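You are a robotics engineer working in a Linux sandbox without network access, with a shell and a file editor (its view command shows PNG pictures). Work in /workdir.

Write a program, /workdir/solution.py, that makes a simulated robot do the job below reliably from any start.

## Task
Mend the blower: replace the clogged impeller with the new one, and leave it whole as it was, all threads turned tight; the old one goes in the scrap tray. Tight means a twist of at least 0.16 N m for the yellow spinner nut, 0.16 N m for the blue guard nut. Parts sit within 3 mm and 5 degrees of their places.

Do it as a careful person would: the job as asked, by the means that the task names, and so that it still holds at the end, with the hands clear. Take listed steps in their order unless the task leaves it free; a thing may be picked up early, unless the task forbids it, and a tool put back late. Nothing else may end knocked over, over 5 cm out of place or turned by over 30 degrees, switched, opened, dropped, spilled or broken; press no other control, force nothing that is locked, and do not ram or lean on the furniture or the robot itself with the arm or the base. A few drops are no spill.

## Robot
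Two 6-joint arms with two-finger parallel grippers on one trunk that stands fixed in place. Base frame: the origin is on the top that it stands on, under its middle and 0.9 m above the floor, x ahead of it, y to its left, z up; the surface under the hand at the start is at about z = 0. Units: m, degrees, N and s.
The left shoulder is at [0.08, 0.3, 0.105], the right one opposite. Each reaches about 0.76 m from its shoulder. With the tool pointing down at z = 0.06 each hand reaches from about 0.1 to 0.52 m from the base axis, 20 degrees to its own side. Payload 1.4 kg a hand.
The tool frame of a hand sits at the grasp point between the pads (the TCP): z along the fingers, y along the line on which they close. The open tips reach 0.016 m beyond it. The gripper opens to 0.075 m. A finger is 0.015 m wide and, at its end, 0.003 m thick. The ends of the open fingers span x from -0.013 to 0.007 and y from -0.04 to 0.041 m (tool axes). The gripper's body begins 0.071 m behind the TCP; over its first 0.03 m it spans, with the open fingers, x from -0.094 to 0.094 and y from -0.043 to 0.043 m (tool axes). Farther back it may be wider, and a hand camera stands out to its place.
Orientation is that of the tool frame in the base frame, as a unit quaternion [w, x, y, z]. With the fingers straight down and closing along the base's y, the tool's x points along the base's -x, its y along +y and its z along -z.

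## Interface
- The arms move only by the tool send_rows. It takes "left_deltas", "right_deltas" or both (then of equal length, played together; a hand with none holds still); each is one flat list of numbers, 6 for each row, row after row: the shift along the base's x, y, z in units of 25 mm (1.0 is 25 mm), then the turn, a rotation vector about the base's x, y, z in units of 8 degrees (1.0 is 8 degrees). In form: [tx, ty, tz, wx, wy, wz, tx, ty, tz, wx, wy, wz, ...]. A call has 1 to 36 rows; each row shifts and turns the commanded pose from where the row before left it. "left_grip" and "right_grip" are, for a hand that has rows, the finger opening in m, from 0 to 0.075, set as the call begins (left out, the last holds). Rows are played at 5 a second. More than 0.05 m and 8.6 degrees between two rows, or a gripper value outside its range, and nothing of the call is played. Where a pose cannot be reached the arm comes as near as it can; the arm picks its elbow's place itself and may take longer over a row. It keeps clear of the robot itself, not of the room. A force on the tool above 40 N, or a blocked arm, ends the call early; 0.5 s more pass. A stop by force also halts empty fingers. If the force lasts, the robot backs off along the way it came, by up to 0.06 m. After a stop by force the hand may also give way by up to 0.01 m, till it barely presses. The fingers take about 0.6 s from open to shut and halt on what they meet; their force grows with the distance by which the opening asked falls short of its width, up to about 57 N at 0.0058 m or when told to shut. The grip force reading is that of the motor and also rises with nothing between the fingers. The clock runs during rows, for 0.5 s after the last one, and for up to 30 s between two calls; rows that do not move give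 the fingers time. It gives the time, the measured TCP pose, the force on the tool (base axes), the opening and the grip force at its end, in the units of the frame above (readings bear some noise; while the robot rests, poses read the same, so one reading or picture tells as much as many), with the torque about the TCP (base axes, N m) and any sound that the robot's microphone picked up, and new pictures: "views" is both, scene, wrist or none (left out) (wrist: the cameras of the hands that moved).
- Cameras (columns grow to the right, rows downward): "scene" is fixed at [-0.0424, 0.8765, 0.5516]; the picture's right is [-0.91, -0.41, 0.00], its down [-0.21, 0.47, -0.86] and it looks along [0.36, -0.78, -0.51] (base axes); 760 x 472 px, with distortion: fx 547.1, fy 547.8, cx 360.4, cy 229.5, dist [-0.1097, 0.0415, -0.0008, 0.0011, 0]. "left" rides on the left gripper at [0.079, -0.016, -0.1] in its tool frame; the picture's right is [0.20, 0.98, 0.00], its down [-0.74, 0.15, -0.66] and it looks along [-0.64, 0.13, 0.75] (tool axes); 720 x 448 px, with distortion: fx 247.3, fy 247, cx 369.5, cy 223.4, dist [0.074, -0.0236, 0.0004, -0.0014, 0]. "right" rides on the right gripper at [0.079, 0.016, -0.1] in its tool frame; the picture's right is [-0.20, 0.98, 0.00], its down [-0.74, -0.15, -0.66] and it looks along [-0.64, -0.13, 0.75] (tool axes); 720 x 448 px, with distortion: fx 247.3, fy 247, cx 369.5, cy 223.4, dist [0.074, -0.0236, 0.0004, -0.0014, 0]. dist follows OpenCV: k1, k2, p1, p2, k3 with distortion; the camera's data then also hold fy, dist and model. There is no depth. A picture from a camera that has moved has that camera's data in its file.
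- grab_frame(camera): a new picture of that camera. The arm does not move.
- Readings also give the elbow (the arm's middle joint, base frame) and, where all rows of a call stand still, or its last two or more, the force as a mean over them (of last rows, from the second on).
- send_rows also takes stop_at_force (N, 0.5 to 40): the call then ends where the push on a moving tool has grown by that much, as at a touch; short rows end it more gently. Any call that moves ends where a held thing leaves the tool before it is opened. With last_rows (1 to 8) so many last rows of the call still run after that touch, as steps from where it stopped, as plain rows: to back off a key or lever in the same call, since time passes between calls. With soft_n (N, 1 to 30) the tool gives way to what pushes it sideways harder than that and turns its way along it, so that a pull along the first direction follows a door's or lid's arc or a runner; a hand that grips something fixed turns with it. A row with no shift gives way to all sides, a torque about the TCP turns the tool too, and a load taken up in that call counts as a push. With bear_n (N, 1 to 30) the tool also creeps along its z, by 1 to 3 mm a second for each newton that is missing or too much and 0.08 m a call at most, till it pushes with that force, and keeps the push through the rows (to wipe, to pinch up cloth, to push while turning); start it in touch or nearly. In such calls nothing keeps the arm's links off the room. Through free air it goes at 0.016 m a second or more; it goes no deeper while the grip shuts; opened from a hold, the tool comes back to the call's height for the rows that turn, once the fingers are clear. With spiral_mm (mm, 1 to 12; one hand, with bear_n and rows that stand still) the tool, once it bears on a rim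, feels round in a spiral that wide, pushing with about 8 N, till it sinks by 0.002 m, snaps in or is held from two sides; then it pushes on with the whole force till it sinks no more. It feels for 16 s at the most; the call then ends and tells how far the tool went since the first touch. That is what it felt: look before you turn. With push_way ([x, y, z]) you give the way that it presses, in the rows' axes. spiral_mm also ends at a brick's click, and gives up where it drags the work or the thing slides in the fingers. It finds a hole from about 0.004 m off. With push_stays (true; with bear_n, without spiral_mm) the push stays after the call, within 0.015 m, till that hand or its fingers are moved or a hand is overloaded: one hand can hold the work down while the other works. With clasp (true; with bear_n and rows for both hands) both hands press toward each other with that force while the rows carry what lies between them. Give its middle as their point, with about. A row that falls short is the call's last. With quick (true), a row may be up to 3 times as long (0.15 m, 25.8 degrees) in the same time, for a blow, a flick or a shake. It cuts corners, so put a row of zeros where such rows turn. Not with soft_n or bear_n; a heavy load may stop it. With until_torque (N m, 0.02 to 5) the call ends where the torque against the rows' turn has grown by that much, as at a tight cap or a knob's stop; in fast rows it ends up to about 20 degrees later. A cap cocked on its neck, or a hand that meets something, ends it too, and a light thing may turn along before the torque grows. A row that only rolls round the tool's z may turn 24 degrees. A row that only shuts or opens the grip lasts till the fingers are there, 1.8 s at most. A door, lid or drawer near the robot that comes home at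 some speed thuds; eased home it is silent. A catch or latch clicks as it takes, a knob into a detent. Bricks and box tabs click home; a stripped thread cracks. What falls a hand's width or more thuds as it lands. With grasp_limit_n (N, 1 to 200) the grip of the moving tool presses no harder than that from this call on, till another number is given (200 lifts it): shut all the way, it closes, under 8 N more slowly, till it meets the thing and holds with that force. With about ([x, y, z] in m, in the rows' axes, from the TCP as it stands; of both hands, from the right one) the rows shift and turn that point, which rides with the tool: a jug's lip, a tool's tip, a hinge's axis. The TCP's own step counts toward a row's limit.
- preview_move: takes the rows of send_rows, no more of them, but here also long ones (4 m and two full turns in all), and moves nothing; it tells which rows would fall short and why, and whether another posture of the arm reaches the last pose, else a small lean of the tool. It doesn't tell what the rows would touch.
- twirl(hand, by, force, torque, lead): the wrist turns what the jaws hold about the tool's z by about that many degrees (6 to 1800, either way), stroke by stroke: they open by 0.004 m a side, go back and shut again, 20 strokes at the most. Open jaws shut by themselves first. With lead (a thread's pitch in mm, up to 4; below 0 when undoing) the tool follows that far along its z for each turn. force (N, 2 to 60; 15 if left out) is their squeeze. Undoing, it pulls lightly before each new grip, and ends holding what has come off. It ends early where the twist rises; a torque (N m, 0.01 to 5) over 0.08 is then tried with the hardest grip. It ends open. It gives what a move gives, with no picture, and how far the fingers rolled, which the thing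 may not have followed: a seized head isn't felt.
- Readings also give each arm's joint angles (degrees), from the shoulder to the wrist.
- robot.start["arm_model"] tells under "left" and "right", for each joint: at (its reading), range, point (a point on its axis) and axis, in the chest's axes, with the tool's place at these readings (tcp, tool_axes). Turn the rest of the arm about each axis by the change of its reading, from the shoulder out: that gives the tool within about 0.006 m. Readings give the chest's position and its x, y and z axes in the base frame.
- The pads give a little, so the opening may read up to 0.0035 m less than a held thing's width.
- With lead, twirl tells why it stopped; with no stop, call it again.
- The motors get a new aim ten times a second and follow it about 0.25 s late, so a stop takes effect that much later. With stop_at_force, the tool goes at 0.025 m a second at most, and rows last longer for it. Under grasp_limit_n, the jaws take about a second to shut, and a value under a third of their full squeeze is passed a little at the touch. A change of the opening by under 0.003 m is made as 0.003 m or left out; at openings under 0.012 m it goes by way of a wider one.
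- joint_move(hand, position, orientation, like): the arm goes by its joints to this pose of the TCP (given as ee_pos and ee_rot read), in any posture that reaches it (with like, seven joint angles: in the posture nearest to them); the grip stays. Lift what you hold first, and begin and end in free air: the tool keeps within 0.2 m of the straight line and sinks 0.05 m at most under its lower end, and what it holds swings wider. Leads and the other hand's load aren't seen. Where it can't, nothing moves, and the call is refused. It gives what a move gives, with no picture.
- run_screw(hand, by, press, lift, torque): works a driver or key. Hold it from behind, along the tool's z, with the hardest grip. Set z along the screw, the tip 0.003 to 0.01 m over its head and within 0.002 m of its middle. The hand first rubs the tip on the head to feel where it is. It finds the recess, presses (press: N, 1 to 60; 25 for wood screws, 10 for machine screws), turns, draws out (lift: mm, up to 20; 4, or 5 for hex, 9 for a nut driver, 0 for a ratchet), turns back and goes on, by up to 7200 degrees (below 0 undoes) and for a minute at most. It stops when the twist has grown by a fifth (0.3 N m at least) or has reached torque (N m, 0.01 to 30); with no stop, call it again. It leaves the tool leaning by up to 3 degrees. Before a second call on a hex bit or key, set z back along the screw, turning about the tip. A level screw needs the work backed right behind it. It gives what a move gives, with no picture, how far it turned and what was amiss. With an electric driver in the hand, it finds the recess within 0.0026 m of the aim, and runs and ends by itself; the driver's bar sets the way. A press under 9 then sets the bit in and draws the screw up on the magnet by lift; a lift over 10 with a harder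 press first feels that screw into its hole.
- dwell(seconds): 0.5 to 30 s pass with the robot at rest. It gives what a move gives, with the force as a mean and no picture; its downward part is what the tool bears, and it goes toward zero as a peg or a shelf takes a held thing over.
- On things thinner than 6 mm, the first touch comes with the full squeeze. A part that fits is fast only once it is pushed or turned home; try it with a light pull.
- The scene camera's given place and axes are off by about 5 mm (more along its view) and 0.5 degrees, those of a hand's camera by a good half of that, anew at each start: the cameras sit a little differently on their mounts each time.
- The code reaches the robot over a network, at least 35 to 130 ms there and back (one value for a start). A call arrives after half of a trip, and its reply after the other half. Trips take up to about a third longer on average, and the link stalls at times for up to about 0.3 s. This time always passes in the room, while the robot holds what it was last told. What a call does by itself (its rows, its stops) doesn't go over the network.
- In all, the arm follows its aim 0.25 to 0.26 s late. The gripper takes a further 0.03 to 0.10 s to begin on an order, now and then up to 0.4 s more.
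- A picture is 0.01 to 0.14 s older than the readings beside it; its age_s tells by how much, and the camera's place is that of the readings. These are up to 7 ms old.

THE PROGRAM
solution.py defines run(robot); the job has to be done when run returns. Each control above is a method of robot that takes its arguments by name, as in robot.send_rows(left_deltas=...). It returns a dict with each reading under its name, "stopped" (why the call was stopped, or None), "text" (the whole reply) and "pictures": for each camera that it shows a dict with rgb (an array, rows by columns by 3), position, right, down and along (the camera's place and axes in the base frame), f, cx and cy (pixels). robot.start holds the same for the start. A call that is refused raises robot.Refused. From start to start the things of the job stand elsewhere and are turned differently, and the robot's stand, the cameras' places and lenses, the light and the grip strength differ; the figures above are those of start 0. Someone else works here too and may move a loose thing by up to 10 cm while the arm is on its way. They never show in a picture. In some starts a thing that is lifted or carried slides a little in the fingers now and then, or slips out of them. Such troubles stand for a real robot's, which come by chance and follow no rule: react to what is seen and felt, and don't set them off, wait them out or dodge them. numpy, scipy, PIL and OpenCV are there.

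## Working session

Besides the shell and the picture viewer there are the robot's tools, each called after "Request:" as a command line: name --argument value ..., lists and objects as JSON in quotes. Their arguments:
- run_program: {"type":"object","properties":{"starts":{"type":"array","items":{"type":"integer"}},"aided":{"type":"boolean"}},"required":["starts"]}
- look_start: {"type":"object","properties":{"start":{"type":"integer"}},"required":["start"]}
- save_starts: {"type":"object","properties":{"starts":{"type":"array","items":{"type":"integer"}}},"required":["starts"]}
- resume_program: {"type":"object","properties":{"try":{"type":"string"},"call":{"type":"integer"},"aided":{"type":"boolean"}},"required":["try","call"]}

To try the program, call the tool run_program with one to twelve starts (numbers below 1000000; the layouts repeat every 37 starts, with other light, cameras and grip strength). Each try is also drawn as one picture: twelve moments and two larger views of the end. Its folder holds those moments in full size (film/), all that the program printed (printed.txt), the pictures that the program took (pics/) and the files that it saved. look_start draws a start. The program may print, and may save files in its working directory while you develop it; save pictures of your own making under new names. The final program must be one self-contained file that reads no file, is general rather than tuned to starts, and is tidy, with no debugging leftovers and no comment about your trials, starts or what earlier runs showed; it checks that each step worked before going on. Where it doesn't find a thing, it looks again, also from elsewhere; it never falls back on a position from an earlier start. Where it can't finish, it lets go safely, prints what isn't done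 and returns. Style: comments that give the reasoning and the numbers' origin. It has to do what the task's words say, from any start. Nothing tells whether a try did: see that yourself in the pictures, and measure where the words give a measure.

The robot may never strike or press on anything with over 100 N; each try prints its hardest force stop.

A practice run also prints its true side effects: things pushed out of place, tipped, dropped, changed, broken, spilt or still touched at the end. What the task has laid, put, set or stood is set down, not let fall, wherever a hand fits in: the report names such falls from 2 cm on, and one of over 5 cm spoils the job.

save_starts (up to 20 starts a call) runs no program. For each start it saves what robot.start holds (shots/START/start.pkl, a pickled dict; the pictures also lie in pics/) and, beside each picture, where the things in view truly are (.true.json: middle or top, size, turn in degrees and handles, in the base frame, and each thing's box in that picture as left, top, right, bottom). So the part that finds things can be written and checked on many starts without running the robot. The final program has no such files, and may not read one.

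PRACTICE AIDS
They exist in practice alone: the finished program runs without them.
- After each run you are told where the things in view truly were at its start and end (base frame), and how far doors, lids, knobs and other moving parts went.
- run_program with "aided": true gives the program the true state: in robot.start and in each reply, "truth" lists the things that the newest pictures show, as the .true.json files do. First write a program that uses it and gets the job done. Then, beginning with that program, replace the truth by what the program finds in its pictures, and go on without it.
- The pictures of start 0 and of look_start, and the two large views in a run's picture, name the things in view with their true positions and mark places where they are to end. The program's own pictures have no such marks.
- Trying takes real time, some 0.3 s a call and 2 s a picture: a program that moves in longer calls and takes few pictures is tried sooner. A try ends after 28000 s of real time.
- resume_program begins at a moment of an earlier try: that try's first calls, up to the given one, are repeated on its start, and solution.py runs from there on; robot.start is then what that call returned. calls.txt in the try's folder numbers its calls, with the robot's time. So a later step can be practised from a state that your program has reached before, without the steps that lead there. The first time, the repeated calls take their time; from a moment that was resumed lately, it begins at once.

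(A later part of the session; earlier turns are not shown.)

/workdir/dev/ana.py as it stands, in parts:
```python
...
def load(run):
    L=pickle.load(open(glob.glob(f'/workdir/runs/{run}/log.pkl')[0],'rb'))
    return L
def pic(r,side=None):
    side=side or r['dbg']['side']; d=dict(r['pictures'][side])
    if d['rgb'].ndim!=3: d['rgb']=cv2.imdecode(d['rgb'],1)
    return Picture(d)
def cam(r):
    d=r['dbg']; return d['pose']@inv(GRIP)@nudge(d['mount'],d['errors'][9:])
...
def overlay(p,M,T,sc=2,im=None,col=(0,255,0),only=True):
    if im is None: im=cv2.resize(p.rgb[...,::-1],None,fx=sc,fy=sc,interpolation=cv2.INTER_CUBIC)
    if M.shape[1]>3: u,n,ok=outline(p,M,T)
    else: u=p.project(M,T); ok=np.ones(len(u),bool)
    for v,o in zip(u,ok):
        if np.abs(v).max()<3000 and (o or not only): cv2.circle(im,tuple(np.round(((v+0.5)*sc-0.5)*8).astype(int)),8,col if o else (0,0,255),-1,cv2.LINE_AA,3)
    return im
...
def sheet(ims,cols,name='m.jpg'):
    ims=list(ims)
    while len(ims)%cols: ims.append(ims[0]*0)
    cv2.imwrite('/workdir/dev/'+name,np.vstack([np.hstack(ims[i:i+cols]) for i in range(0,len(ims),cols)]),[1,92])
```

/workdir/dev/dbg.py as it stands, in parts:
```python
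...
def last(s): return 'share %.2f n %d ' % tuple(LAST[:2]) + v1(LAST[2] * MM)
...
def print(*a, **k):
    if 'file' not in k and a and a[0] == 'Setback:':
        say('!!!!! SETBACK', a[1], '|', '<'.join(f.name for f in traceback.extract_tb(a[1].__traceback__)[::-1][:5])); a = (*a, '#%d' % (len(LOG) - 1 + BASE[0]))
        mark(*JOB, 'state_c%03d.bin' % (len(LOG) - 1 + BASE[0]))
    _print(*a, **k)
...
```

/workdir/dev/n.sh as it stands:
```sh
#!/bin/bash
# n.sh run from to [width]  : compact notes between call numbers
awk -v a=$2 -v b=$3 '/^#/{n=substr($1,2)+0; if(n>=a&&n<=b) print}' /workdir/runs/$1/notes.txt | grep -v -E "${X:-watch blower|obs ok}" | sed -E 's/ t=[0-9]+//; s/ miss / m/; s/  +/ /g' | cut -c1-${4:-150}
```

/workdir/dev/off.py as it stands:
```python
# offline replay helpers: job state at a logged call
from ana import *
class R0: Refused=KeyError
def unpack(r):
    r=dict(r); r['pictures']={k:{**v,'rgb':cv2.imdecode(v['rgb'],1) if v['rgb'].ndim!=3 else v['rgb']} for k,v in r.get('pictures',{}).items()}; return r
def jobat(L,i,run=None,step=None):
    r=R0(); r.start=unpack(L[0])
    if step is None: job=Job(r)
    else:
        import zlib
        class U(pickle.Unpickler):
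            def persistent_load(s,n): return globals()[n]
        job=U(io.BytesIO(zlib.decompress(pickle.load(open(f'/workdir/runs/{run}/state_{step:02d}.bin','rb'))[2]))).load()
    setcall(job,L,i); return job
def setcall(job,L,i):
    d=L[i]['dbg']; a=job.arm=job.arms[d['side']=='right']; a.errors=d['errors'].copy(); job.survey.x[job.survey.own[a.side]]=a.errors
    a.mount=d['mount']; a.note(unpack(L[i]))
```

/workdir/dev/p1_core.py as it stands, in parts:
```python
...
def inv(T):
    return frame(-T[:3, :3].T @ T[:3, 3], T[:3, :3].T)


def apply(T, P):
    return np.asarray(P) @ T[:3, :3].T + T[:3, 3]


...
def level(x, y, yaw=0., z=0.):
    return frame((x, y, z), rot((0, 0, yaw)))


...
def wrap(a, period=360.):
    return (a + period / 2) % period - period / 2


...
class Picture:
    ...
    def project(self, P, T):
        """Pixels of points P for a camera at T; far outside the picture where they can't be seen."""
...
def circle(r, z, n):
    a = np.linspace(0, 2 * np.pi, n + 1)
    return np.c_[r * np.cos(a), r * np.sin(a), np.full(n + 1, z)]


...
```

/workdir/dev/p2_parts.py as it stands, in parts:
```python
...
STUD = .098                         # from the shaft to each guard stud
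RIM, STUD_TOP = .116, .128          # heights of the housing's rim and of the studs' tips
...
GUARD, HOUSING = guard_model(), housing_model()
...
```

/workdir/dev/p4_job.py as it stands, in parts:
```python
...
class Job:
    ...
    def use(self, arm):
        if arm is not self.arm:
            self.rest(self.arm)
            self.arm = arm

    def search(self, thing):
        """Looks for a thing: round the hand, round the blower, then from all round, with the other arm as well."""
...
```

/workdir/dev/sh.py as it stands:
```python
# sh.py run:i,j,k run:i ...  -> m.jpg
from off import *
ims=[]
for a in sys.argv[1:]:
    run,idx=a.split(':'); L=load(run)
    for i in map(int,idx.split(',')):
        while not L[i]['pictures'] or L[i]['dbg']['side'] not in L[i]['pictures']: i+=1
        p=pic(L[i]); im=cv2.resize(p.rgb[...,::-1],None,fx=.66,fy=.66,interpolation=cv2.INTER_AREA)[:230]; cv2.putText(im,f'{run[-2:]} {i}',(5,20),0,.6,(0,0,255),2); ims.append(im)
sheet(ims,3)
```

```bash
cd /workdir/dev; for s in 39 49 50 44; do echo "== $s"; grep -E "DROP|SETBACK|=====" ../runs/031_start$s/notes.txt | sed -E 's/ t=[0-9]+//' | cut -c1-170 | tail -12; done
```

```text
== 39
#0 ===== 0 find the blower
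#10 ===== 1 find the new impeller and the scrap tray
#15 ===== 2 take off the first guard nut
#71 ===== 3 take off the second guard nut
#124 ===== 4 take off the guard
#146 ===== 5 take off the spinner nut
#178 DROP yellow nut from [289.4 -80.6 202.1] [([0.303, -0.096, 0.06], 180)]
#178 !!!!! SETBACK practice drop yellow nut | send<swing<travel<free_spot<park
#210 !!!!! SETBACK the clogged impeller did not come to rest where it should | put_down<park<bring_out<fish_out<retrieve
#215 !!!!! SETBACK the clogged impeller did not come to rest where it should | put_down<park<retrieve<attempt
#220 !!!!! SETBACK the clogged impeller did not come to rest where it should | put_down<park<retrieve<attempt
== 49
#285 DROP yellow nut from [297.2 484.0 115.4] [([0.3, 0.485, 0.008], 0)]
#285 !!!!! SETBACK practice drop yellow nut | send<line<travel<line_up<start_thread
#384 ===== 9 fit the guard
#395 DROP guard from [183.5 577.1 120.0] [([0.187, 0.576, 0.012], 0)]
#395 !!!!! SETBACK practice drop guard | send<line<travel<line_up<slide_on
#459 ===== 10 screw the first guard nut on tight
#529 ===== 11 screw the second guard nut on tight
#541 DROP blue nut from [271.5 297.2 155.9] [([0.219, 0.209, 0.129], 0), ([0.269, 0.298, 0.008], 0)]
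#541 !!!!! SETBACK practice drop blue nut | send<line<travel<line_up<start_thread
#572 !!!!! SETBACK there is no way to grip the blue nut | choose<approach<take<screw_on<<lambda>
#602 !!!!! SETBACK there is no way to grip the blue nut | choose<approach<take<screw_on<<lambda>
#633 !!!!! SETBACK there is no way to grip the blue nut | choose<approach<take<screw_on<<lambda>
== 50
#152 ===== 5 take off the spinner nut
#200 ===== 6 put the clogged impeller in the scrap tray
#232 ===== 7 fit the new impeller
#243 DROP new impeller from [241.7 378.8 127.0] [([0.245, 0.383, 0.026], 0), ([0.378, -0.305, 0.002], None), ([0.39, -0.293, 0.004], None)]
#243 !!!!! SETBACK practice drop new impeller | send<line<travel<line_up<slide_on
#315 ===== 8 screw the spinner nut on tight
#383 ===== 9 fit the guard
#394 DROP guard from [215.7 554.7 80.8] [([0.223, 0.549, 0.012], 0)]
#394 !!!!! SETBACK practice drop guard | send<line<travel<line_up<slide_on
#532 !!!!! SETBACK the guard does not go on | slide_on<fit_guard<attempt
#646 !!!!! SETBACK the guard does not go on | slide_on<fit_guard<attempt
#752 !!!!! SETBACK the guard does not go on | slide_on<fit_guard<attempt
== 44
#0 ===== 0 find the blower
#10 ===== 1 find the new impeller and the scrap tray
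#14 ===== 2 take off the first guard nut
#67 ===== 3 take off the second guard nut
#116 ===== 4 take off the guard
#128 DROP guard from [304.3 191.3 198.9] [([0.294, 0.17, 0.128], 0)]
#128 !!!!! SETBACK practice drop guard | send<swing<travel<free_spot<park
#159 ===== 5 take off the spinner nut
#195 !!!!! SETBACK the yellow nut left the fingers | send<send<line<travel<park
#452 !!!!! SETBACK the yellow nut cannot be put upright | retrieve<attempt
#683 !!!!! SETBACK the yellow nut cannot be put upright | retrieve<attempt
#934 !!!!! SETBACK the yellow nut cannot be put upright | retrieve<attempt
```

```bash
cd /workdir/dev; echo 49; X='watch blower|settle|stroke' ./n.sh 031_start49 395 459 200 | grep -E "astray|held|obs|spot|watch|DROP|SETBACK" | sed -E 's/share//' | cut -c1-170 | head -60
```

```text
49
#395 DROP guard from [183.5 577.1 120.0] [([0.187, 0.576, 0.012], 0)]
#395 !!!!! SETBACK practice drop guard | send<line<travel<line_up<slide_on
#398 astray guard [183.2 578.3 1.2 1.4 -55.8] 199.01 est-truth [-3.6 2.0 1.2] yaw 42/42 tilt 0
#398 watch guard True est-truth [-3.6 2.0 1.2] yaw 42/42 tilt 0
#399 astray guard [183.6 577.4 1.0 1.2 -44.7] 221.41 est-truth [-3.3 1.2 1.0] yaw -3/42 tilt 0
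#400 astray guard [183.4 577.4 1.4 1.2 -44.0] 206.72 est-truth [-3.4 1.3 1.4] yaw -3/42 tilt 0
#400 watch guard True est-truth [-3.4 1.3 1.4] yaw -3/42 tilt 0
#400 astray follow True [183.4 577.4 1.4 1.2 -44.0] est-truth [-3.4 1.3 1.4] yaw -3/42 tilt 0
#404 spot_astray<watch l [183.4 576.9 43.0] y66 l1 m[-0.3 -0.3 2.6 0.0 -0.1 0.2] F [0.1 -0.0 0.6] Mz 0.02 w42.5 P 
#404 astray guard [182.8 578.1 1.3 1.1 -43.3] 174.50 est-truth [-4.1 1.9 1.3] yaw -3/42 tilt 0
#404 watch guard True est-truth [-4.1 1.9 1.3] yaw -3/42 tilt 0
#404 astray follow True [182.8 578.1 1.3 1.1 -43.3] est-truth [-4.1 1.9 1.3] yaw -3/42 tilt 0
#410 held  0.72 n 168 [0.2 0.3 0.1 -0.3 0.2 -0.1] to seat [-72.0 465.7 -91.6 1.2 -0.0 64.8] tilt 1.1 est-truth [-3.7 0.8 1.3] yaw -3/42 tilt 0
#411 travel<free_spot l [184.4 581.1 198.9] y66 l15 m[0.5 1.4 -1.1 -0.0 0.2 -0.2] F [0.7 3.0 0.4] Mz 0.00 w26.6 
#412 travel<free_spot l [244.3 540.9 198.0] y53 l15 m[0.5 0.1 -2.0 -0.3 -0.3 0.5] F [2.0 2.1 0.4] Mz 0.04 w26.6 P 
#413 held  0.62 n 143 [0.4 0.6 0.1 -0.3 0.3 -0.4] to seat [-10.8 427.5 -75.7 -0.1 -0.5 52.5] tilt 0.5 est-truth [-2.7 0.7 0.3] yaw -15/30 tilt 1
#425 obs ok  0.85 n 245 [-1.3 0.8 -0.2 -0.2 -0.4 0.6] [243.6 539.3 -16.4 0.5]
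#425 watch guard True est-truth [-2.4 0.3 0.5] yaw -16/29 tilt 0
#426 obs ok  0.86 n 242 [-0.4 -0.4 0.4 -0.2 -0.3 -0.0] [244.1 539.7 -16.3 0.2]
#426 watch guard True est-truth [-1.9 0.7 0.2] yaw -16/29 tilt 0
#427 obs ok  0.83 n 217 [0.1 0.0 0.4 -0.3 -0.3 0.1] [244.2 539.8 -16.3 -0.1]
#427 watch guard True est-truth [-1.8 0.8 -0.1] yaw -16/29 tilt 0
#431 held  0.74 n 172 [-0.3 0.8 -0.1 -0.6 -0.2 -0.0] to seat [-10.0 426.4 -91.7 0.5 -0.1 51.0] tilt 0.5 est-truth [-1.8 1.1 0.3] yaw -16/28 tilt 0
#435 observe<watch l [256.1 113.6 169.1] y2 l7 m[0.4 0.0 -0.4 -0.0 -0.1 0.5] F [0.7 -0.4 -0.0] Mz 0.01 w26.6 P 
#435 obs ok  0.87 n 62 [0.9 -0.4 0.3 0.1 -0.0 0.1] [255.3 114.3 -67.6 0.0]
#435 held  0.67 n 157 [-0.3 1.0 -0.1 -0.7 -0.3 0.2] to seat [0.9 -1.4 36.7 -1.5 -2.1 0.4] tilt 2.6 est-truth [1.7 -0.7 0.7] yaw -67/-22 tilt 2
#437 observe<watch l [255.8 114.3 150.4] y2 l5 m[0.0 -0.1 0.0 -0.2 -0.2 0.5] F [-0.5 -0.2 -0.4] Mz -0.03 w26.6 P 
#437 obs ok  0.90 n 57 [0.4 0.1 0.3 0.0 0.0 0.2] [255.1 114.3 -67.7 0.0]
#437 held  0.71 n 165 [-0.1 1.2 0.3 -0.8 -0.2 0.2] to seat [0.4 -0.1 17.9 -0.2 -0.3 0.7] tilt 0.4 est-truth [1.4 -1.8 -0.1] yaw -67/-22 tilt 0
#440 observe<watch l [255.9 113.9 147.9] y2 l4 m[0.3 -0.5 -0.6 0.1 -0.0 0.3] F [-1.2 0.9 -1.5] Mz -0.03 w26.6 P 
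#440 obs ok  0.89 n 54 [0.3 0.7 0.2 0.1 0.0 0.2] [254.6 114.1 -67.9 0.0]
#440 held  0.71 n 166 [-0.2 1.0 0.1 -0.7 -0.2 0.2] to seat [0.9 -0.2 15.5 0.1 0.1 0.5] tilt 0.1 est-truth [0.5 -2.2 0.5] yaw -67/-22 tilt 1
#442 observe<watch l [255.6 114.0 147.8] y2 l4 m[0.6 -0.2 -0.7 0.2 0.1 0.4] F [0.4 -0.3 -0.6] Mz 0.00 w26.6 P 
#442 obs ok  0.89 n 55 [0.1 0.4 0.1 0.0 0.0 0.1] [254.3 113.9 -68.0 0.0]
#442 held  0.72 n 167 [-0.1 1.0 0.1 -0.7 -0.2 0.2] to seat [0.9 0.0 15.3 0.1 0.1 0.5] tilt 0.2 est-truth [1.2 -2.1 0.3] yaw -68/-22 tilt 1
#455 see_held<slide_on l [254.6 114.0 132.3] y1 l4 m[-0.2 -0.7 1.8 -0.2 0.5 0.1] F [2.2 -2.5 7.7] Mz -0.03 w26.6 P 
#455 held  0.75 n 174 [0.3 0.6 -0.4 -0.5 0.1 0.2] to seat [-0.1 -0.1 0.0 -0.5 0.1 -0.1] tilt 0.5 est-truth [2.2 -2.1 0.0] yaw -68/-23 tilt 0
#459 obs ok  0.76 n 230 [0.2 0.4 -0.3 0.0 0.2 0.2] [254.1 113.7 -68.3 0.0]
```

```bash
cd /workdir/dev; echo 50; X='watch blower|settle|stroke' ./n.sh 031_start50 394 450 200 | grep -E "astray|held|spot|watch|DROP|SETBACK" | sed -E 's/share//' | cut -c1-170 | head -40
```

```text
50
#394 DROP guard from [215.7 554.7 80.8] [([0.223, 0.549, 0.012], 0)]
#394 !!!!! SETBACK practice drop guard | send<line<travel<line_up<slide_on
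#397 astray guard [215.2 555.3 0.8 2.2 -54.4] 179.01 est-truth [-7.5 5.9 0.8] yaw 2/2 tilt 0
#397 watch guard True est-truth [-7.5 5.9 0.8] yaw 2/2 tilt 0
#398 astray guard [215.5 553.5 -0.3 2.2 -49.7] 237.83 est-truth [-7.2 4.1 -0.3] yaw 2/2 tilt 0
#399 astray guard [216.2 553.9 0.1 2.4 -52.8] 222.62 est-truth [-6.5 4.5 0.1] yaw 2/2 tilt 0
#399 watch guard True est-truth [-6.5 4.5 0.1] yaw 2/2 tilt 0
#399 astray follow True [216.2 553.9 0.1 2.4 -52.8] est-truth [-6.5 4.5 0.1] yaw 2/2 tilt 0
#403 spot_astray<watch l [218.9 553.9 39.7] y58 l3 m[2.3 0.5 0.6 0.4 -0.1 -0.4] F [-0.3 0.2 0.3] Mz -0.03 w41.4 P 
#403 astray guard [216.9 553.4 -0.2 2.4 -54.4] 183.76 est-truth [-5.8 4.0 -0.2] yaw 2/2 tilt 0
#403 watch guard True est-truth [-5.8 4.0 -0.2] yaw 2/2 tilt 0
#403 astray follow True [216.9 553.4 -0.2 2.4 -54.4] est-truth [-5.8 4.0 -0.2] yaw 2/2 tilt 0
#409 held  0.82 n 181 [-0.3 0.4 0.1 0.2 0.1 -0.4] to seat [4.2 438.4 -92.0 2.4 -1.0 112.7] tilt 2.2 est-truth [-5.6 3.5 0.0] yaw 2/2 tilt 0
#410 travel<free_spot l [217.3 562.8 197.4] y59 l15 m[1.3 4.1 -2.6 -0.1 0.2 0.5] F [0.7 0.6 -1.8] Mz 0.01 w26.6 P 
#411 held  0.72 n 160 [-0.2 0.5 0.2 0.2 0.2 -0.4] to seat [2.9 444.5 -75.1 0.3 -0.1 112.8] tilt 0.2 est-truth [-6.2 2.8 -0.1] yaw 2/2 tilt 2
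#424 watch guard True est-truth [-6.9 4.6 -0.5] yaw 2/2 tilt 0
#425 watch guard True est-truth [-6.4 5.2 0.2] yaw 2/2 tilt 0
#426 spot guard [214.2 559.7 2.2] 199.00 est-truth [-6.6 5.3 -0.0] yaw 2/2 tilt 0
#426 watch guard False est-truth [-6.4 5.2 0.2] yaw 2/2 tilt 0
#427 watch guard True est-truth [-6.8 6.0 0.9] yaw 2/2 tilt 0
#428 watch guard True est-truth [-5.0 4.3 0.0] yaw 2/2 tilt 0
#429 watch guard True est-truth [-4.6 3.7 -0.7] yaw 1/2 tilt 0
#433 held  0.79 n 177 [-3.1 2.1 -0.0 -1.1 -0.9 -0.7] to seat [1.4 442.1 -91.4 1.6 -0.5 112.7] tilt 1.4 est-truth [-5.7 4.1 0.6] yaw 2/2 tilt 0
#438 observe<watch l [213.7 115.7 167.4] y-54 l4 m[-0.1 -0.2 -0.8 0.0 0.3 -0.1] F [-0.5 0.8 -1.9] Mz 0.04 w27.0 P 
#438 held  0.68 n 152 [-3.7 2.3 -0.5 -1.0 -1.0 -0.8] to seat [-3.4 -0.2 36.5 0.2 0.3 -0.0] tilt 0.4 est-truth [-0.1 -6.1 -0.5] yaw -110/-111 tilt 1
#440 observe<watch l [216.4 116.9 148.5] y-54 l4 m[-0.1 0.9 -0.6 0.4 0.4 0.1] F [0.6 -1.4 -0.0] Mz 0.01 w27.0 P 
#440 held  0.72 n 162 [-3.6 2.2 -0.6 -1.0 -1.0 -0.8] to seat [-1.5 0.3 17.5 0.4 0.5 0.0] tilt 0.6 est-truth [1.1 -5.9 0.5] yaw -110/-111 tilt 1
#444 observe<watch l [218.2 116.0 146.4] y-54 l5 m[0.4 -0.6 -0.6 -0.1 0.0 -0.2] F [-0.9 0.9 -2.0] Mz 0.00 w27.0 P 
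#444 held  0.73 n 164 [-3.6 2.3 -0.4 -1.0 -1.0 -0.8] to seat [0.4 -0.1 15.3 -0.1 -0.0 -0.2] tilt 0.1 est-truth [-0.0 -6.8 0.3] yaw -110/-111 tilt 1
#449 see_held<slide_on l [218.0 116.6 142.5] y-54 l5 m[0.3 1.0 1.4 -0.1 0.1 -0.5] F [1.3 -1.4 7.4] Mz -0.01 w27.0 P 
#449 held  0.76 n 169 [-2.7 3.0 0.6 -1.4 -0.3 -1.0] to seat [0.2 0.3 11.4 -0.8 -0.1 -0.1] tilt 0.8 est-truth [0.7 -6.2 -0.6] yaw -110/-111 tilt 1
```

```bash
cd /workdir/dev; X='settle<|stroke' ./n.sh 031_start50 433 532 220 | grep -E "held |watch blower|obs|see_held<" | sed -E 's/share//' | cut -c1-170 | head -44; python3 sh.py 031_start50:426,433,444,449 031_start49:398,399,404,440,459
```

```text
#433 held  0.79 n 177 [-3.1 2.1 -0.0 -1.1 -0.9 -0.7] to seat [1.4 442.1 -91.4 1.6 -0.5 112.7] tilt 1.4 est-truth [-5.7 4.1 0.6] yaw 2/2 tilt 0
#438 observe<watch l [213.7 115.7 167.4] y-54 l4 m[-0.1 -0.2 -0.8 0.0 0.3 -0.1] F [-0.5 0.8 -1.9] Mz 0.04 w27.0 P 
#438 obs ok  0.80 n 68 [1.3 -3.2 0.5 0.0 -0.1 -0.1] [216.2 115.2 -110.3 0.0]
#438 watch blower True est-truth [-1.8 -7.8 -85.0] yaw -110/-133 tilt 0
#438 held  0.68 n 152 [-3.7 2.3 -0.5 -1.0 -1.0 -0.8] to seat [-3.4 -0.2 36.5 0.2 0.3 -0.0] tilt 0.4 est-truth [-0.1 -6.1 -0.5] yaw -110/-111 tilt 1
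#440 observe<watch l [216.4 116.9 148.5] y-54 l4 m[-0.1 0.9 -0.6 0.4 0.4 0.1] F [0.6 -1.4 -0.0] Mz 0.01 w27.0 P 
#440 obs ok  0.81 n 50 [1.3 -1.2 0.0 0.0 -0.0 -0.1] [217.5 115.8 -110.3 0.0]
#440 watch blower True est-truth [-0.5 -7.2 -85.0] yaw -110/-133 tilt 0
#440 held  0.72 n 162 [-3.6 2.2 -0.6 -1.0 -1.0 -0.8] to seat [-1.5 0.3 17.5 0.4 0.5 0.0] tilt 0.6 est-truth [1.1 -5.9 0.5] yaw -110/-111 tilt 1
#444 observe<watch l [218.2 116.0 146.4] y-54 l5 m[0.4 -0.6 -0.6 -0.1 0.0 -0.2] F [-0.9 0.9 -2.0] Mz 0.00 w27.0 P 
#444 obs ok  0.87 n 53 [-0.5 -0.3 0.3 0.1 0.0 -0.1] [217.6 115.3 -110.2 0.0]
#444 watch blower True est-truth [-0.4 -7.7 -85.0] yaw -110/-133 tilt 0
#444 held  0.73 n 164 [-3.6 2.3 -0.4 -1.0 -1.0 -0.8] to seat [0.4 -0.1 15.3 -0.1 -0.0 -0.2] tilt 0.1 est-truth [-0.0 -6.8 0.3] yaw -110/-111 tilt 1
#449 see_held<slide_on l [218.0 116.6 142.5] y-54 l5 m[0.3 1.0 1.4 -0.1 0.1 -0.5] F [1.3 -1.4 7.4] Mz -0.01 w27.0 P 
#449 held  0.76 n 169 [-2.7 3.0 0.6 -1.4 -0.3 -1.0] to seat [0.2 0.3 11.4 -0.8 -0.1 -0.1] tilt 0.8 est-truth [0.7 -6.2 -0.6] yaw -110/-111 tilt 1
#453 observe<watch l [219.0 115.6 168.6] y-54 l6 m[1.2 -0.5 0.5 -0.1 -0.1 0.0] F [-1.0 0.7 -2.1] Mz -0.01 w27.0 P 
#453 obs ok  0.73 n 61 [0.5 -0.1 0.4 0.1 0.0 -0.0] [217.8 115.5 -110.2 0.0]
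#453 watch blower True est-truth [-0.2 -7.5 -85.0] yaw -110/-133 tilt 0
#453 held  0.73 n 163 [-2.7 3.0 0.5 -1.4 -0.3 -1.0] to seat [1.4 -1.4 37.6 -2.0 -1.7 -0.0] tilt 2.7 est-truth [0.9 -6.4 -0.4] yaw -110/-111 tilt 3
#457 observe<watch l [219.0 116.0 149.7] y-54 l4 m[0.9 -0.4 0.7 -0.1 0.2 0.0] F [-0.9 0.4 -1.4] Mz 0.01 w27.0 P 
#457 obs ok  0.89 n 56 [0.0 0.1 0.2 0.1 0.0 -0.1] [217.8 115.6 -110.1 0.0]
#457 watch blower True est-truth [-0.2 -7.4 -85.0] yaw -110/-133 tilt 0
#457 held  0.74 n 165 [-2.7 3.3 0.8 -1.5 -0.3 -1.0] to seat [0.9 -0.5 18.6 -0.1 0.1 -0.0] tilt 0.1 est-truth [0.7 -5.9 -0.4] yaw -110/-111 tilt 1
#464 see_held<slide_on l [218.2 116.7 142.5] y-54 l4 m[0.3 1.5 4.3 -0.2 0.3 -0.1] F [0.2 -0.8 10.6] Mz 0.00 w27.0 P 
#464 held  0.73 n 163 [-2.0 3.6 1.3 -1.7 0.1 -1.1] to seat [0.2 0.2 11.4 -0.7 0.0 0.1] tilt 0.7 est-truth [0.0 -6.1 -0.7] yaw -110/-111 tilt 1
#467 observe<watch l [219.8 116.6 168.0] y-54 l6 m[1.0 1.3 -0.1 0.1 0.3 0.1] F [0.3 -0.3 -1.8] Mz -0.01 w27.0 P 
#467 obs ok  0.74 n 59 [-0.1 0.3 0.1 0.1 0.0 0.2] [217.4 115.4 -110.2 0.0]
#467 watch blower True est-truth [-0.6 -7.6 -85.0] yaw -110/-133 tilt 0
#467 held  0.66 n 148 [-1.9 3.8 1.4 -1.8 0.2 -1.1] to seat [2.6 -0.0 36.9 -1.8 -1.4 0.2] tilt 2.3 est-truth [0.7 -6.3 -0.1] yaw -110/-111 tilt 2
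#470 observe<watch l [219.2 114.7 148.9] y-54 l3 m[0.7 -0.4 -0.3 -0.0 0.1 -0.1] F [-0.2 0.9 -1.3] Mz -0.01 w27.0 P 
#470 obs ok  0.83 n 55 [-0.6 0.1 0.4 0.1 0.1 -0.1] [217.2 114.9 -110.2 0.0]
#470 watch blower True est-truth [-0.8 -8.1 -85.0] yaw -110/-133 tilt 0
#470 held  0.72 n 160 [-1.9 3.7 1.4 -1.7 0.2 -1.1] to seat [1.7 -1.0 17.8 0.0 0.1 -0.1] tilt 0.1 est-truth [-0.1 -7.1 -0.2] yaw -110/-111 tilt 1
#476 see_held<slide_on l [218.7 113.7 142.7] y-54 l4 m[0.9 -2.0 3.1 -0.5 -0.4 -0.1] F [1.7 -1.4 11.9] Mz -0.04 w27.0 P 
#476 held  0.74 n 165 [-1.2 4.3 2.1 -2.1 0.6 -1.1] to seat [1.2 -2.2 11.6 -0.8 -0.3 0.1] tilt 0.9 est-truth [-0.6 -7.1 -0.4] yaw -110/-111 tilt 1
#480 observe<watch l [217.4 116.2 169.3] y-54 l5 m[0.7 -0.5 1.2 -0.2 -0.3 0.2] F [0.5 -0.1 -1.0] Mz -0.01 w27.0 P 
#480 obs ok  0.79 n 69 [0.7 -0.4 0.1 0.1 0.0 0.2] [217.6 115.0 -110.4 0.0]
#480 watch blower True est-truth [-0.4 -8.0 -85.0] yaw -110/-133 tilt 0
#480 held  0.65 n 144 [-1.2 4.4 2.2 -2.1 0.6 -1.2] to seat [0.2 -0.2 38.2 -2.1 -1.9 0.5] tilt 2.9 est-truth [0.3 -6.8 0.2] yaw -110/-110 tilt 3
#483 observe<watch l [217.2 116.9 148.7] y-54 l3 m[0.1 0.0 -0.5 -0.1 0.0 0.0] F [-1.0 0.1 -0.8] Mz -0.02 w27.0 P 
#483 obs ok  0.81 n 54 [0.1 -0.2 0.1 0.1 0.0 -0.1] [217.8 115.0 -110.3 0.0]
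#483 watch blower True est-truth [-0.2 -8.0 -85.0] yaw -110/-133 tilt 0
#483 held  0.71 n 158 [-1.2 4.3 2.2 -2.1 0.6 -1.1] to seat [-0.9 0.9 17.5 -0.1 0.0 -0.1] tilt 0.1 est-truth [0.9 -7.0 -0.5] yaw -110/-111 tilt 1
#488 see_held<slide_on l [216.6 116.6 142.5] y-54 l3 m[-1.0 -0.3 1.3 -0.2 0.3 -0.2] F [0.8 -2.0 11.1] Mz 0.04 w27.0 P 
```

View /workdir/dev/m.jpg

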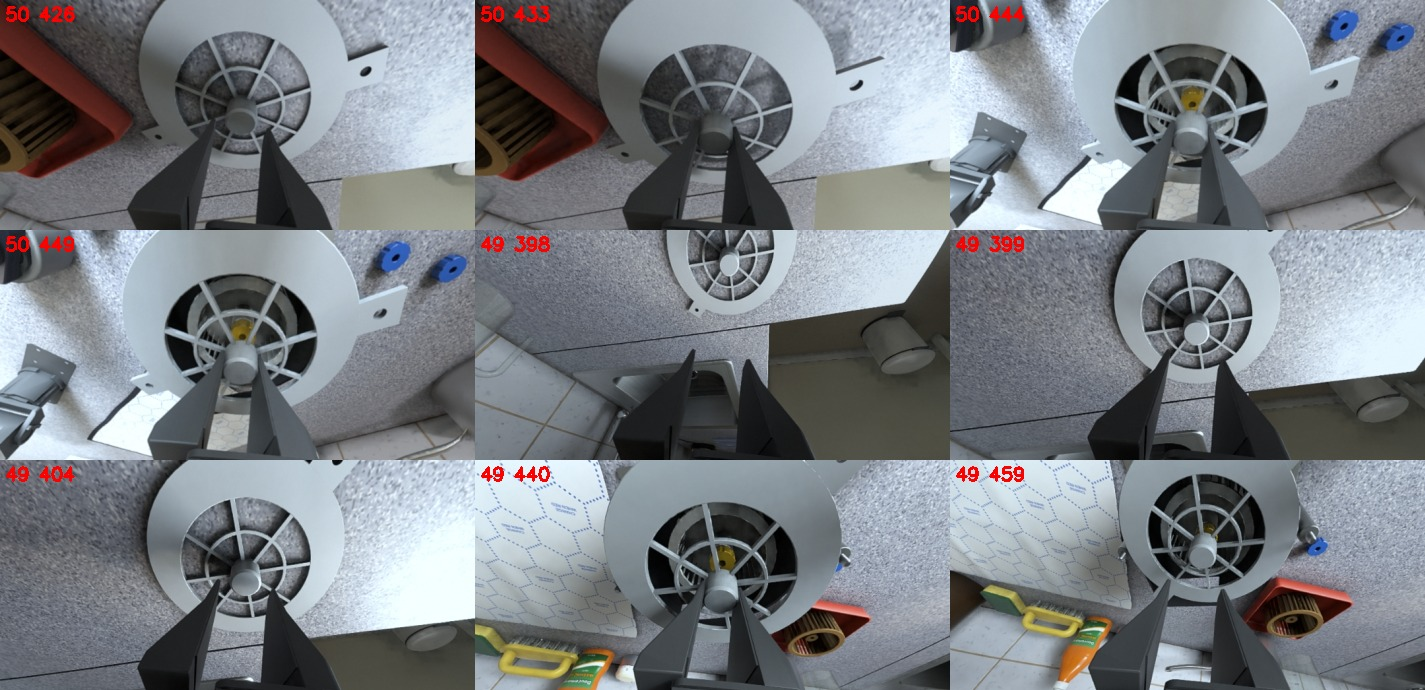

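```bash
cd /workdir/dev; cat off.py; cat ana.py | head -60; cat tt.py
```

```text
# offline replay helpers: job state at a logged call
from ana import *
class R0: Refused=KeyError
def unpack(r):
    r=dict(r); r['pictures']={k:{**v,'rgb':cv2.imdecode(v['rgb'],1) if v['rgb'].ndim!=3 else v['rgb']} for k,v in r.get('pictures',{}).items()}; return r
def jobat(L,i,run=None,step=None):
    r=R0(); r.start=unpack(L[0])
    if step is None: job=Job(r)
    else:
        import zlib
        class U(pickle.Unpickler):
            def persistent_load(s,n): return globals()[n]
        job=U(io.BytesIO(zlib.decompress(pickle.load(open(f'/workdir/runs/{run}/state_{step:02d}.bin','rb'))[2]))).load()
    setcall(job,L,i); return job
def setcall(job,L,i):
    d=L[i]['dbg']; a=job.arm=job.arms[d['side']=='right']; a.errors=d['errors'].copy(); job.survey.x[job.survey.own[a.side]]=a.errors
    a.mount=d['mount']; a.note(unpack(L[i]))
import sys,pickle,glob,numpy as np,cv2,importlib.util,io,os
np.set_printoptions(linewidth=200,suppress=True,precision=2)
src=''.join(open(f).read() for f in sorted(glob.glob('/workdir/dev/p[0-9]_*.py')))
exec(src,globals())
def load(run):
    L=pickle.load(open(glob.glob(f'/workdir/runs/{run}/log.pkl')[0],'rb'))
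    return L
def pic(r,side=None):
    side=side or r['dbg']['side']; d=dict(r['pictures'][side])
    if d['rgb'].ndim!=3: d['rgb']=cv2.imdecode(d['rgb'],1)
    return Picture(d)
def cam(r):
    d=r['dbg']; return d['pose']@inv(GRIP)@nudge(d['mount'],d['errors'][9:])
def blower(L,i):
    for r in L[i::-1]:
        if 'fits' in r: return level(*r['fits'][-1][2][30:33])
def overlay(p,M,T,sc=2,im=None,col=(0,255,0),only=True):
    if im is None: im=cv2.resize(p.rgb[...,::-1],None,fx=sc,fy=sc,interpolation=cv2.INTER_CUBIC)
    if M.shape[1]>3: u,n,ok=outline(p,M,T)
    else: u=p.project(M,T); ok=np.ones(len(u),bool)
    for v,o in zip(u,ok):
        if np.abs(v).max()<3000 and (o or not only): cv2.circle(im,tuple(np.round(((v+0.5)*sc-0.5)*8).astype(int)),8,col if o else (0,0,255),-1,cv2.LINE_AA,3)
    return im
def top(p,T,z,half=.125,res=.0003,c=(0,0)):
    a=np.arange(-half,half,res); X,Y=np.meshgrid(a+c[0],-a+c[1]); u=p.project(np.stack([X,Y,X*0+z],-1),T).astype(np.float32)
    return cv2.remap(p.rgb[...,::-1],u[...,0],u[...,1],cv2.INTER_CUBIC)
def gam(im,g=.55): return (255*(im/255.)**g).astype(np.uint8)
def sheet(ims,cols,name='m.jpg'):
    ims=list(ims)
    while len(ims)%cols: ims.append(ims[0]*0)
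    cv2.imwrite('/workdir/dev/'+name,np.vstack([np.hstack(ims[i:i+cols]) for i in range(0,len(ims),cols)]),[1,92])
from off import *
L=load(sys.argv[1])
for i in map(int,sys.argv[2].split(',')):
    print(i,[(t['name'][:7],t['centre'],t.get('tilt')) for t in L[i].get('truth',[]) if 'centre' in t and ('yellow' in t['name'] or 'clog' in t['name'])])
```

```bash
cd /workdir/dev; cat > ears.py <<'E'
from off import *
run=sys.argv[1]; L=load(run); ims=[]
for i in map(int,sys.argv[2].split(',')):
    r=L[i]; p=pic(r); d=r['dbg']; C=cam(r)
    P=d['pose']@r['held']
    B=None
    for q in L[i::-1]:
        if 'fits' in q: B=level(*q['fits'][-1][2][30:34]); break
    im=overlay(p,GUARD,inv(P)@C,4)
    im=overlay(p,np.vstack([circle(.0034,.004,16)+[x,0,0] for x in(-STUD,STUD)]),inv(P)@C,4,im,(0,255,255))
    im=overlay(p,np.vstack([circle(.0022,STUD_TOP,10)+[x,0,0] for x in(-STUD,STUD)]+[circle(.008,RIM,30)+[x,0,0] for x in(-STUD,STUD)]),inv(B)@C,4,im,(0,0,255))
    for x in (-STUD,STUD):
        u=p.project(apply(P,(x,0,0)),C)*4
        ims.append(cv2.getRectSubPix(im,(340,260),(float(u[0]),float(u[1]))))
        cv2.putText(ims[-1],str(i),(5,20),0,.6,(0,0,255),2)
    print(i,[(t['name'][:8],t['centre'],t.get('yaw')) for t in r.get('truth',[]) if 'centre' in t and any(k in t['name'] for k in('inlet','yellow','blow','hous'))])
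sheet(ims,4)
E
python3 ears.py 031_start50 444,449,464,476,488,457
```

```text
444 [('spare ho', [0.227, 0.118, 0.064], -116.0), ('grey inl', [0.218, 0.122, 0.143], -111.0), ('yellow s', [0.218, 0.123, 0.093], -133.0)]
449 [('spare ho', [0.227, 0.118, 0.064], -116.0), ('grey inl', [0.217, 0.122, 0.14], -111.0), ('yellow s', [0.218, 0.123, 0.093], -133.0)]
464 [('spare ho', [0.227, 0.118, 0.064], -116.0), ('grey inl', [0.218, 0.122, 0.14], -111.0), ('yellow s', [0.218, 0.123, 0.093], -133.0)]
476 [('spare ho', [0.227, 0.118, 0.064], -116.0), ('grey inl', [0.219, 0.12, 0.14], -111.0), ('yellow s', [0.218, 0.123, 0.093], -133.0)]
488 [('spare ho', [0.227, 0.118, 0.064], -116.0), ('grey inl', [0.216, 0.123, 0.14], -111.0), ('yellow s', [0.218, 0.123, 0.093], -133.0)]
457 [('spare ho', [0.227, 0.118, 0.064], -116.0), ('grey inl', [0.218, 0.121, 0.147], -111.0), ('yellow s', [0.218, 0.123, 0.093], -133.0)]
```

View /workdir/dev/m.jpg

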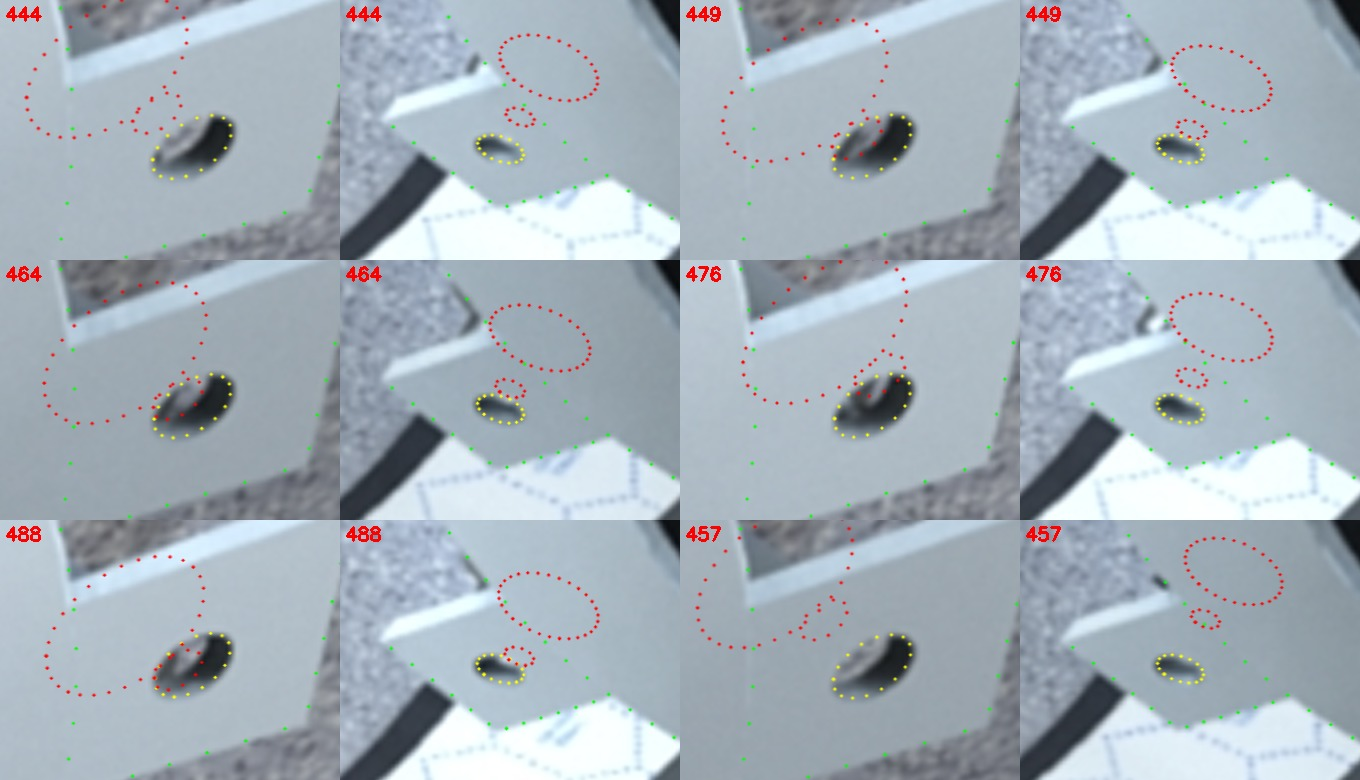

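```bash
cd /workdir/dev; cat > byaw.py <<'E'
from off import *
for run in sys.argv[1:]:
    L=load(run); out=[]; last=None
    for i,r in enumerate(L):
        t=[t for t in r.get('truth',[]) if 'spare' in t['name'] and 'centre' in t]
        f=[f for f in r.get('fits',[]) if f[3][0]==30 and f[1] is not None]
        if t and f:
            e=f[-1][2][32]; row=(round(t[0]['yaw']),round(float(wrap(e-t[0]['yaw']))))
            if last is None or abs(row[0]-last[0])>=2 or abs(row[1]-last[1])>=2: out.append('#%d:%d(%+d)'%(i,*row)); last=row
    print(run,' '.join(out))
E
python3 byaw.py 031_start50 031_start49 031_start46 031_start39 031_start44 031_start48 031_start42 031_start43; X='settle<' ./n.sh 031_start50 370 394 200 | grep -E "obs|tighten|=====" | cut -c1-150 | tail -22
```

```text
031_start50 #3:-107(+0) #346:-111(+3) #356:-111(+1) #438:-116(+6) #659:-116(+8)
031_start49 #3:-68(+1)
031_start46 #3:-111(+1) #15:-111(-1)
031_start39 #5:-111(-1)
031_start44 #3:-68(-2) #7:-68(+0)
031_start48 #5:-48(+2) #7:-48(+0)
031_start42 #5:-109(-1) #7:-109(+1)
031_start43 #5:-83(-2) #7:-83(+0)
#372 stroke<tighten l [213.2 115.0 97.0] y48 l0 m[0.1 0.5 -1.5 0.2 0.1 1.1] F [-2.5 0.4 -6.7] Mz 0.18 w23.6 
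#373 stroke<tighten l [212.9 114.5 97.0] y44 l0 m[-0.3 -0.0 -1.5 0.3 -0.1 1.2] F [-2.6 0.9 -8.4] Mz 0.16 w23.6 
#374 stroke<tighten l [213.3 114.6 96.8] y41 l0 m[0.1 0.1 -1.7 0.4 0.0 1.6] F [-2.3 1.2 -1.0] Mz 0.19 w23.6 
#375 stroke<tighten l [213.9 114.8 96.9] y37 l0 m[0.7 0.2 -1.6 0.3 -0.1 1.9] F [-1.6 -0.7 -0.3] Mz 0.23 w23.6 
#376 stroke<tighten l [215.8 115.1 96.8] y33 l1 m[2.6 0.5 -1.6 0.5 -0.2 1.6] F [-2.0 0.4 -1.7] Mz 0.33 w23.6 
#377 stroke<tighten l [215.7 115.0 96.8] y30 l1 m[2.5 0.4 -1.6 0.4 -0.3 2.4] F [-2.3 -0.6 -0.5] Mz 0.34 w23.6 
#378 stroke<tighten l [215.8 115.0 96.8] y26 l0 m[2.6 0.5 -1.6 0.4 -0.3 2.8] F [-2.6 0.9 -2.5] Mz 0.46 w23.6 
#379 stroke<tighten l [217.1 114.6 97.0] y22 l1 m[3.9 0.0 -1.4 0.3 -0.9 2.5] F [1.1 -0.2 -0.3] Mz 0.37 w23.6 
#383 ===== 9 fit the guard
#386 obs ok share 0.60 n 165 [-0.9 4.3 1.5 0.2 0.1 0.2] [214.4 553.6 -178.5 -1.2]
#387 obs ok share 0.54 n 133 [-0.2 -0.0 0.4 0.2 0.1 0.0] [214.3 553.6 -178.6 -1.5]
```

```bash
cd /workdir/dev; cat > tw.py <<'E'
import re,glob,sys
for f in sorted(glob.glob('/workdir/runs/03[01]_*/notes.txt')+glob.glob('/workdir/runs/02[6-9]_*/notes.txt')):
    seqs=[]; cur=None; free=[]
    for l in open(f):
        m=re.search(r'Mz (-?[\d.]+)',l)
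        if not m: continue
        if 'stroke<tighten' in l:
            if cur is None: cur=[]; seqs.append(cur)
            cur.append(int(round(float(m.group(1))*100)))
        else:
            cur=None
            if 'stroke<screw_on' in l: free.append(float(m.group(1)))
    if seqs: print(f.split('/')[3][:11], ' | '.join(' '.join(map(str,s)) for s in seqs if max(s)>15)[:200])
E
python3 tw.py
```

```text
030_start26 9 14 12 18 27 25 30 37 40 52 | 8 15 15 19 15 21 27 36 35 44 23 30 25 -2 1 36 45 | 11 18 | 1 1 17 19 19 23 27 39 35 37 43 44
030_start28 10 12 14 18 34 39 38 48 | 17 28 31 38 55 | 11 11 16 21 23 23 29 29 42 46
030_start29 27 19 26 31 40 40 49 | 7 13 18 26 30 31 29 36 45 | 12 11 13 21 22 30 32 35 37 44
030_start30 7 9 22 19 25 28 32 40 52 | 5 14 16 16 20 26 24 27 32 25 14 1 30 42 37 51 | 8 11 14 17 21 30 25 34 38 46
030_start33 9 15 12 21 20 29 31 37 44 | 7 11 18 17 29 24 34 38 39 49 | 12 13 28 | 19 22 20 25 18 4 22 35 31 38 40 46
030_start36 13 16 22 29 27 28 44 35 53 | 5 3 10 12 18 28 33 34 41 43 | 11 12 23 17 23 | 18 19 10 13 22 27 37 47
030_start38 10 14 18 25 20 30 24 16 4 22 35 34 43 50 | 7 12 14 18 24 25 36 34 37 53 | 8 11 17 21 20 28 29 34 32 42 44
030_start40 12 9 16 14 17 26 32 42 46 | 6 14 13 20 16 28 36 39 35 48 | 8 10 10 16 16 20 25 30 31 33 40 41
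031_start46 12 15 19 28 21 25 32 35 46 | 6 14 13 17 18 27 26 28 26 17 4 18 29 36 42 51 | 5 10 16 18 | 20 17 5 3 20 39 29 22 39 39 44
031_start49 16 27 33 35 36 40 45 | 12 20 15 19 34 42 26 21 5 -5 18 48 75
031_start50 18 16 19 23 33 34 46 37
```

```bash
cd /workdir/dev; cat > spots.py <<'E'
import re,glob,numpy as np
import matplotlib; matplotlib.use('Agg')
E
python3 spots.py 2>&1 | tail -1; cat > spots.py <<'E'
import re,glob,numpy as np,cv2
im=np.full((500,1400,3),255,np.uint8)
def px(x,y): return int(700-y), int(400-x)
for c in (0,0),(60,300),(60,-300): cv2.circle(im,px(*c),50,(0,0,0),1)
for f in sorted(glob.glob('/workdir/runs/0[23][0-9]_*/notes.txt')):
    step=0
    for l in open(f):
        m=re.search(r'===== (\d+)',l)
        if m: step=int(m.group(1))
        m=re.search(r'put_down<park [lr] \[([-\d.]+) ([-\d.]+) ([-\d.]+)\] y(-?\d+) l(\d+)',l)
        if m:
            x,y=float(m.group(1)),float(m.group(2))
            cv2.circle(im,px(x,y),4,{4:(0,160,0),5:(0,200,255)}.get(step,(255,0,0) if step<4 else (0,0,255)),-1)
cv2.circle(im,px(-20,-108),8,(0,0,255),2)
cv2.imwrite('m.jpg',im)
E
python3 spots.py; X='settle<' ./n.sh 031_start42 186 194 260
```

```text
ModuleNotFoundError: No module named 'matplotlib'
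#186 is_free<unscrew r [241.0 -87.3 109.2] y170 l0 m[-2.0 -0.3 -0.7 -0.1 0.2 0.1] F [1.0 -0.2 -1.0] Mz -0.01 w24.5 P 
#186 is_free True rise 6.66
#187 unscrew<take_off r [241.3 -84.7 120.8] y50 l0 m[-1.4 2.0 -0.4 0.2 -0.1 0.2] F [-0.4 -0.8 -0.2] Mz 0.02 w24.5 P 
#187 held share 0.73 n 22 [-0.5 -0.3 -1.2 0.1 -0.2 -0.0] to seat [-2.2 1.4 22.6 -0.1 -0.1 156.8] tilt 0.1 est-truth [-4.5 1.7 -0.4] yaw 50/11 tilt 0
#188 travel<free_spot r [241.6 -82.6 199.2] y50 l15 m[0.2 2.1 -0.8 0.2 -0.2 0.1] F [0.1 0.4 -0.7] Mz 0.03 w24.5 
#189 travel<free_spot r [-21.1 -107.9 199.9] y171 l18 m[-2.1 -0.2 -0.1 -0.1 0.3 -0.0] F [-0.4 -1.3 -1.2] Mz 0.03 w24.5 P 
#190 travel<park r [-20.9 -108.0 82.8] y172 l3 m[-1.9 -0.4 29.6 3.0 1.5 0.1] F [0.4 -1.2 -1.0] Mz -0.04 w24.5 P right hand out of reach, approached as far as the arm can: row 5 (row 5: the arm would meet the robot's body; short by 0.013 m and 2.0 degrees)
#190 !!!!! SETBACK the way was blocked | travel<park<take_off<<lambda><attempt
#191 back_off<back_off r [-20.0 -107.4 198.1] y171 l16 m[0.9 0.7 -1.9 -0.1 0.6 0.3] F [0.5 0.4 -0.5] Mz -0.01 w24.5 
#192 travel<free_spot r [-19.2 -109.1 199.9] y171 l18 m[-0.2 -1.4 -0.1 -0.2 0.5 0.2] F [-0.4 0.6 1.2] Mz 0.00 w24.5 P 
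#193 travel<park r [-19.0 -108.2 78.7] y172 l3 m[-0.0 -0.6 25.5 3.0 1.7 0.0] F [0.0 -0.3 1.5] Mz -0.01 w24.5 P right hand out of reach, approached as far as the arm can: row 5 (row 5: the arm would meet the robot's body; short by 0.012 m and 1.0 degrees)
#193 !!!!! SETBACK the way was blocked | travel<park<take_off<<lambda><attempt
#194 back_off<back_off r [-18.6 -107.6 199.4] y171 l16 m[0.4 0.7 -0.6 -0.5 0.1 0.0] F [1.4 -0.6 -3.2] Mz 0.00 w24.5 
```

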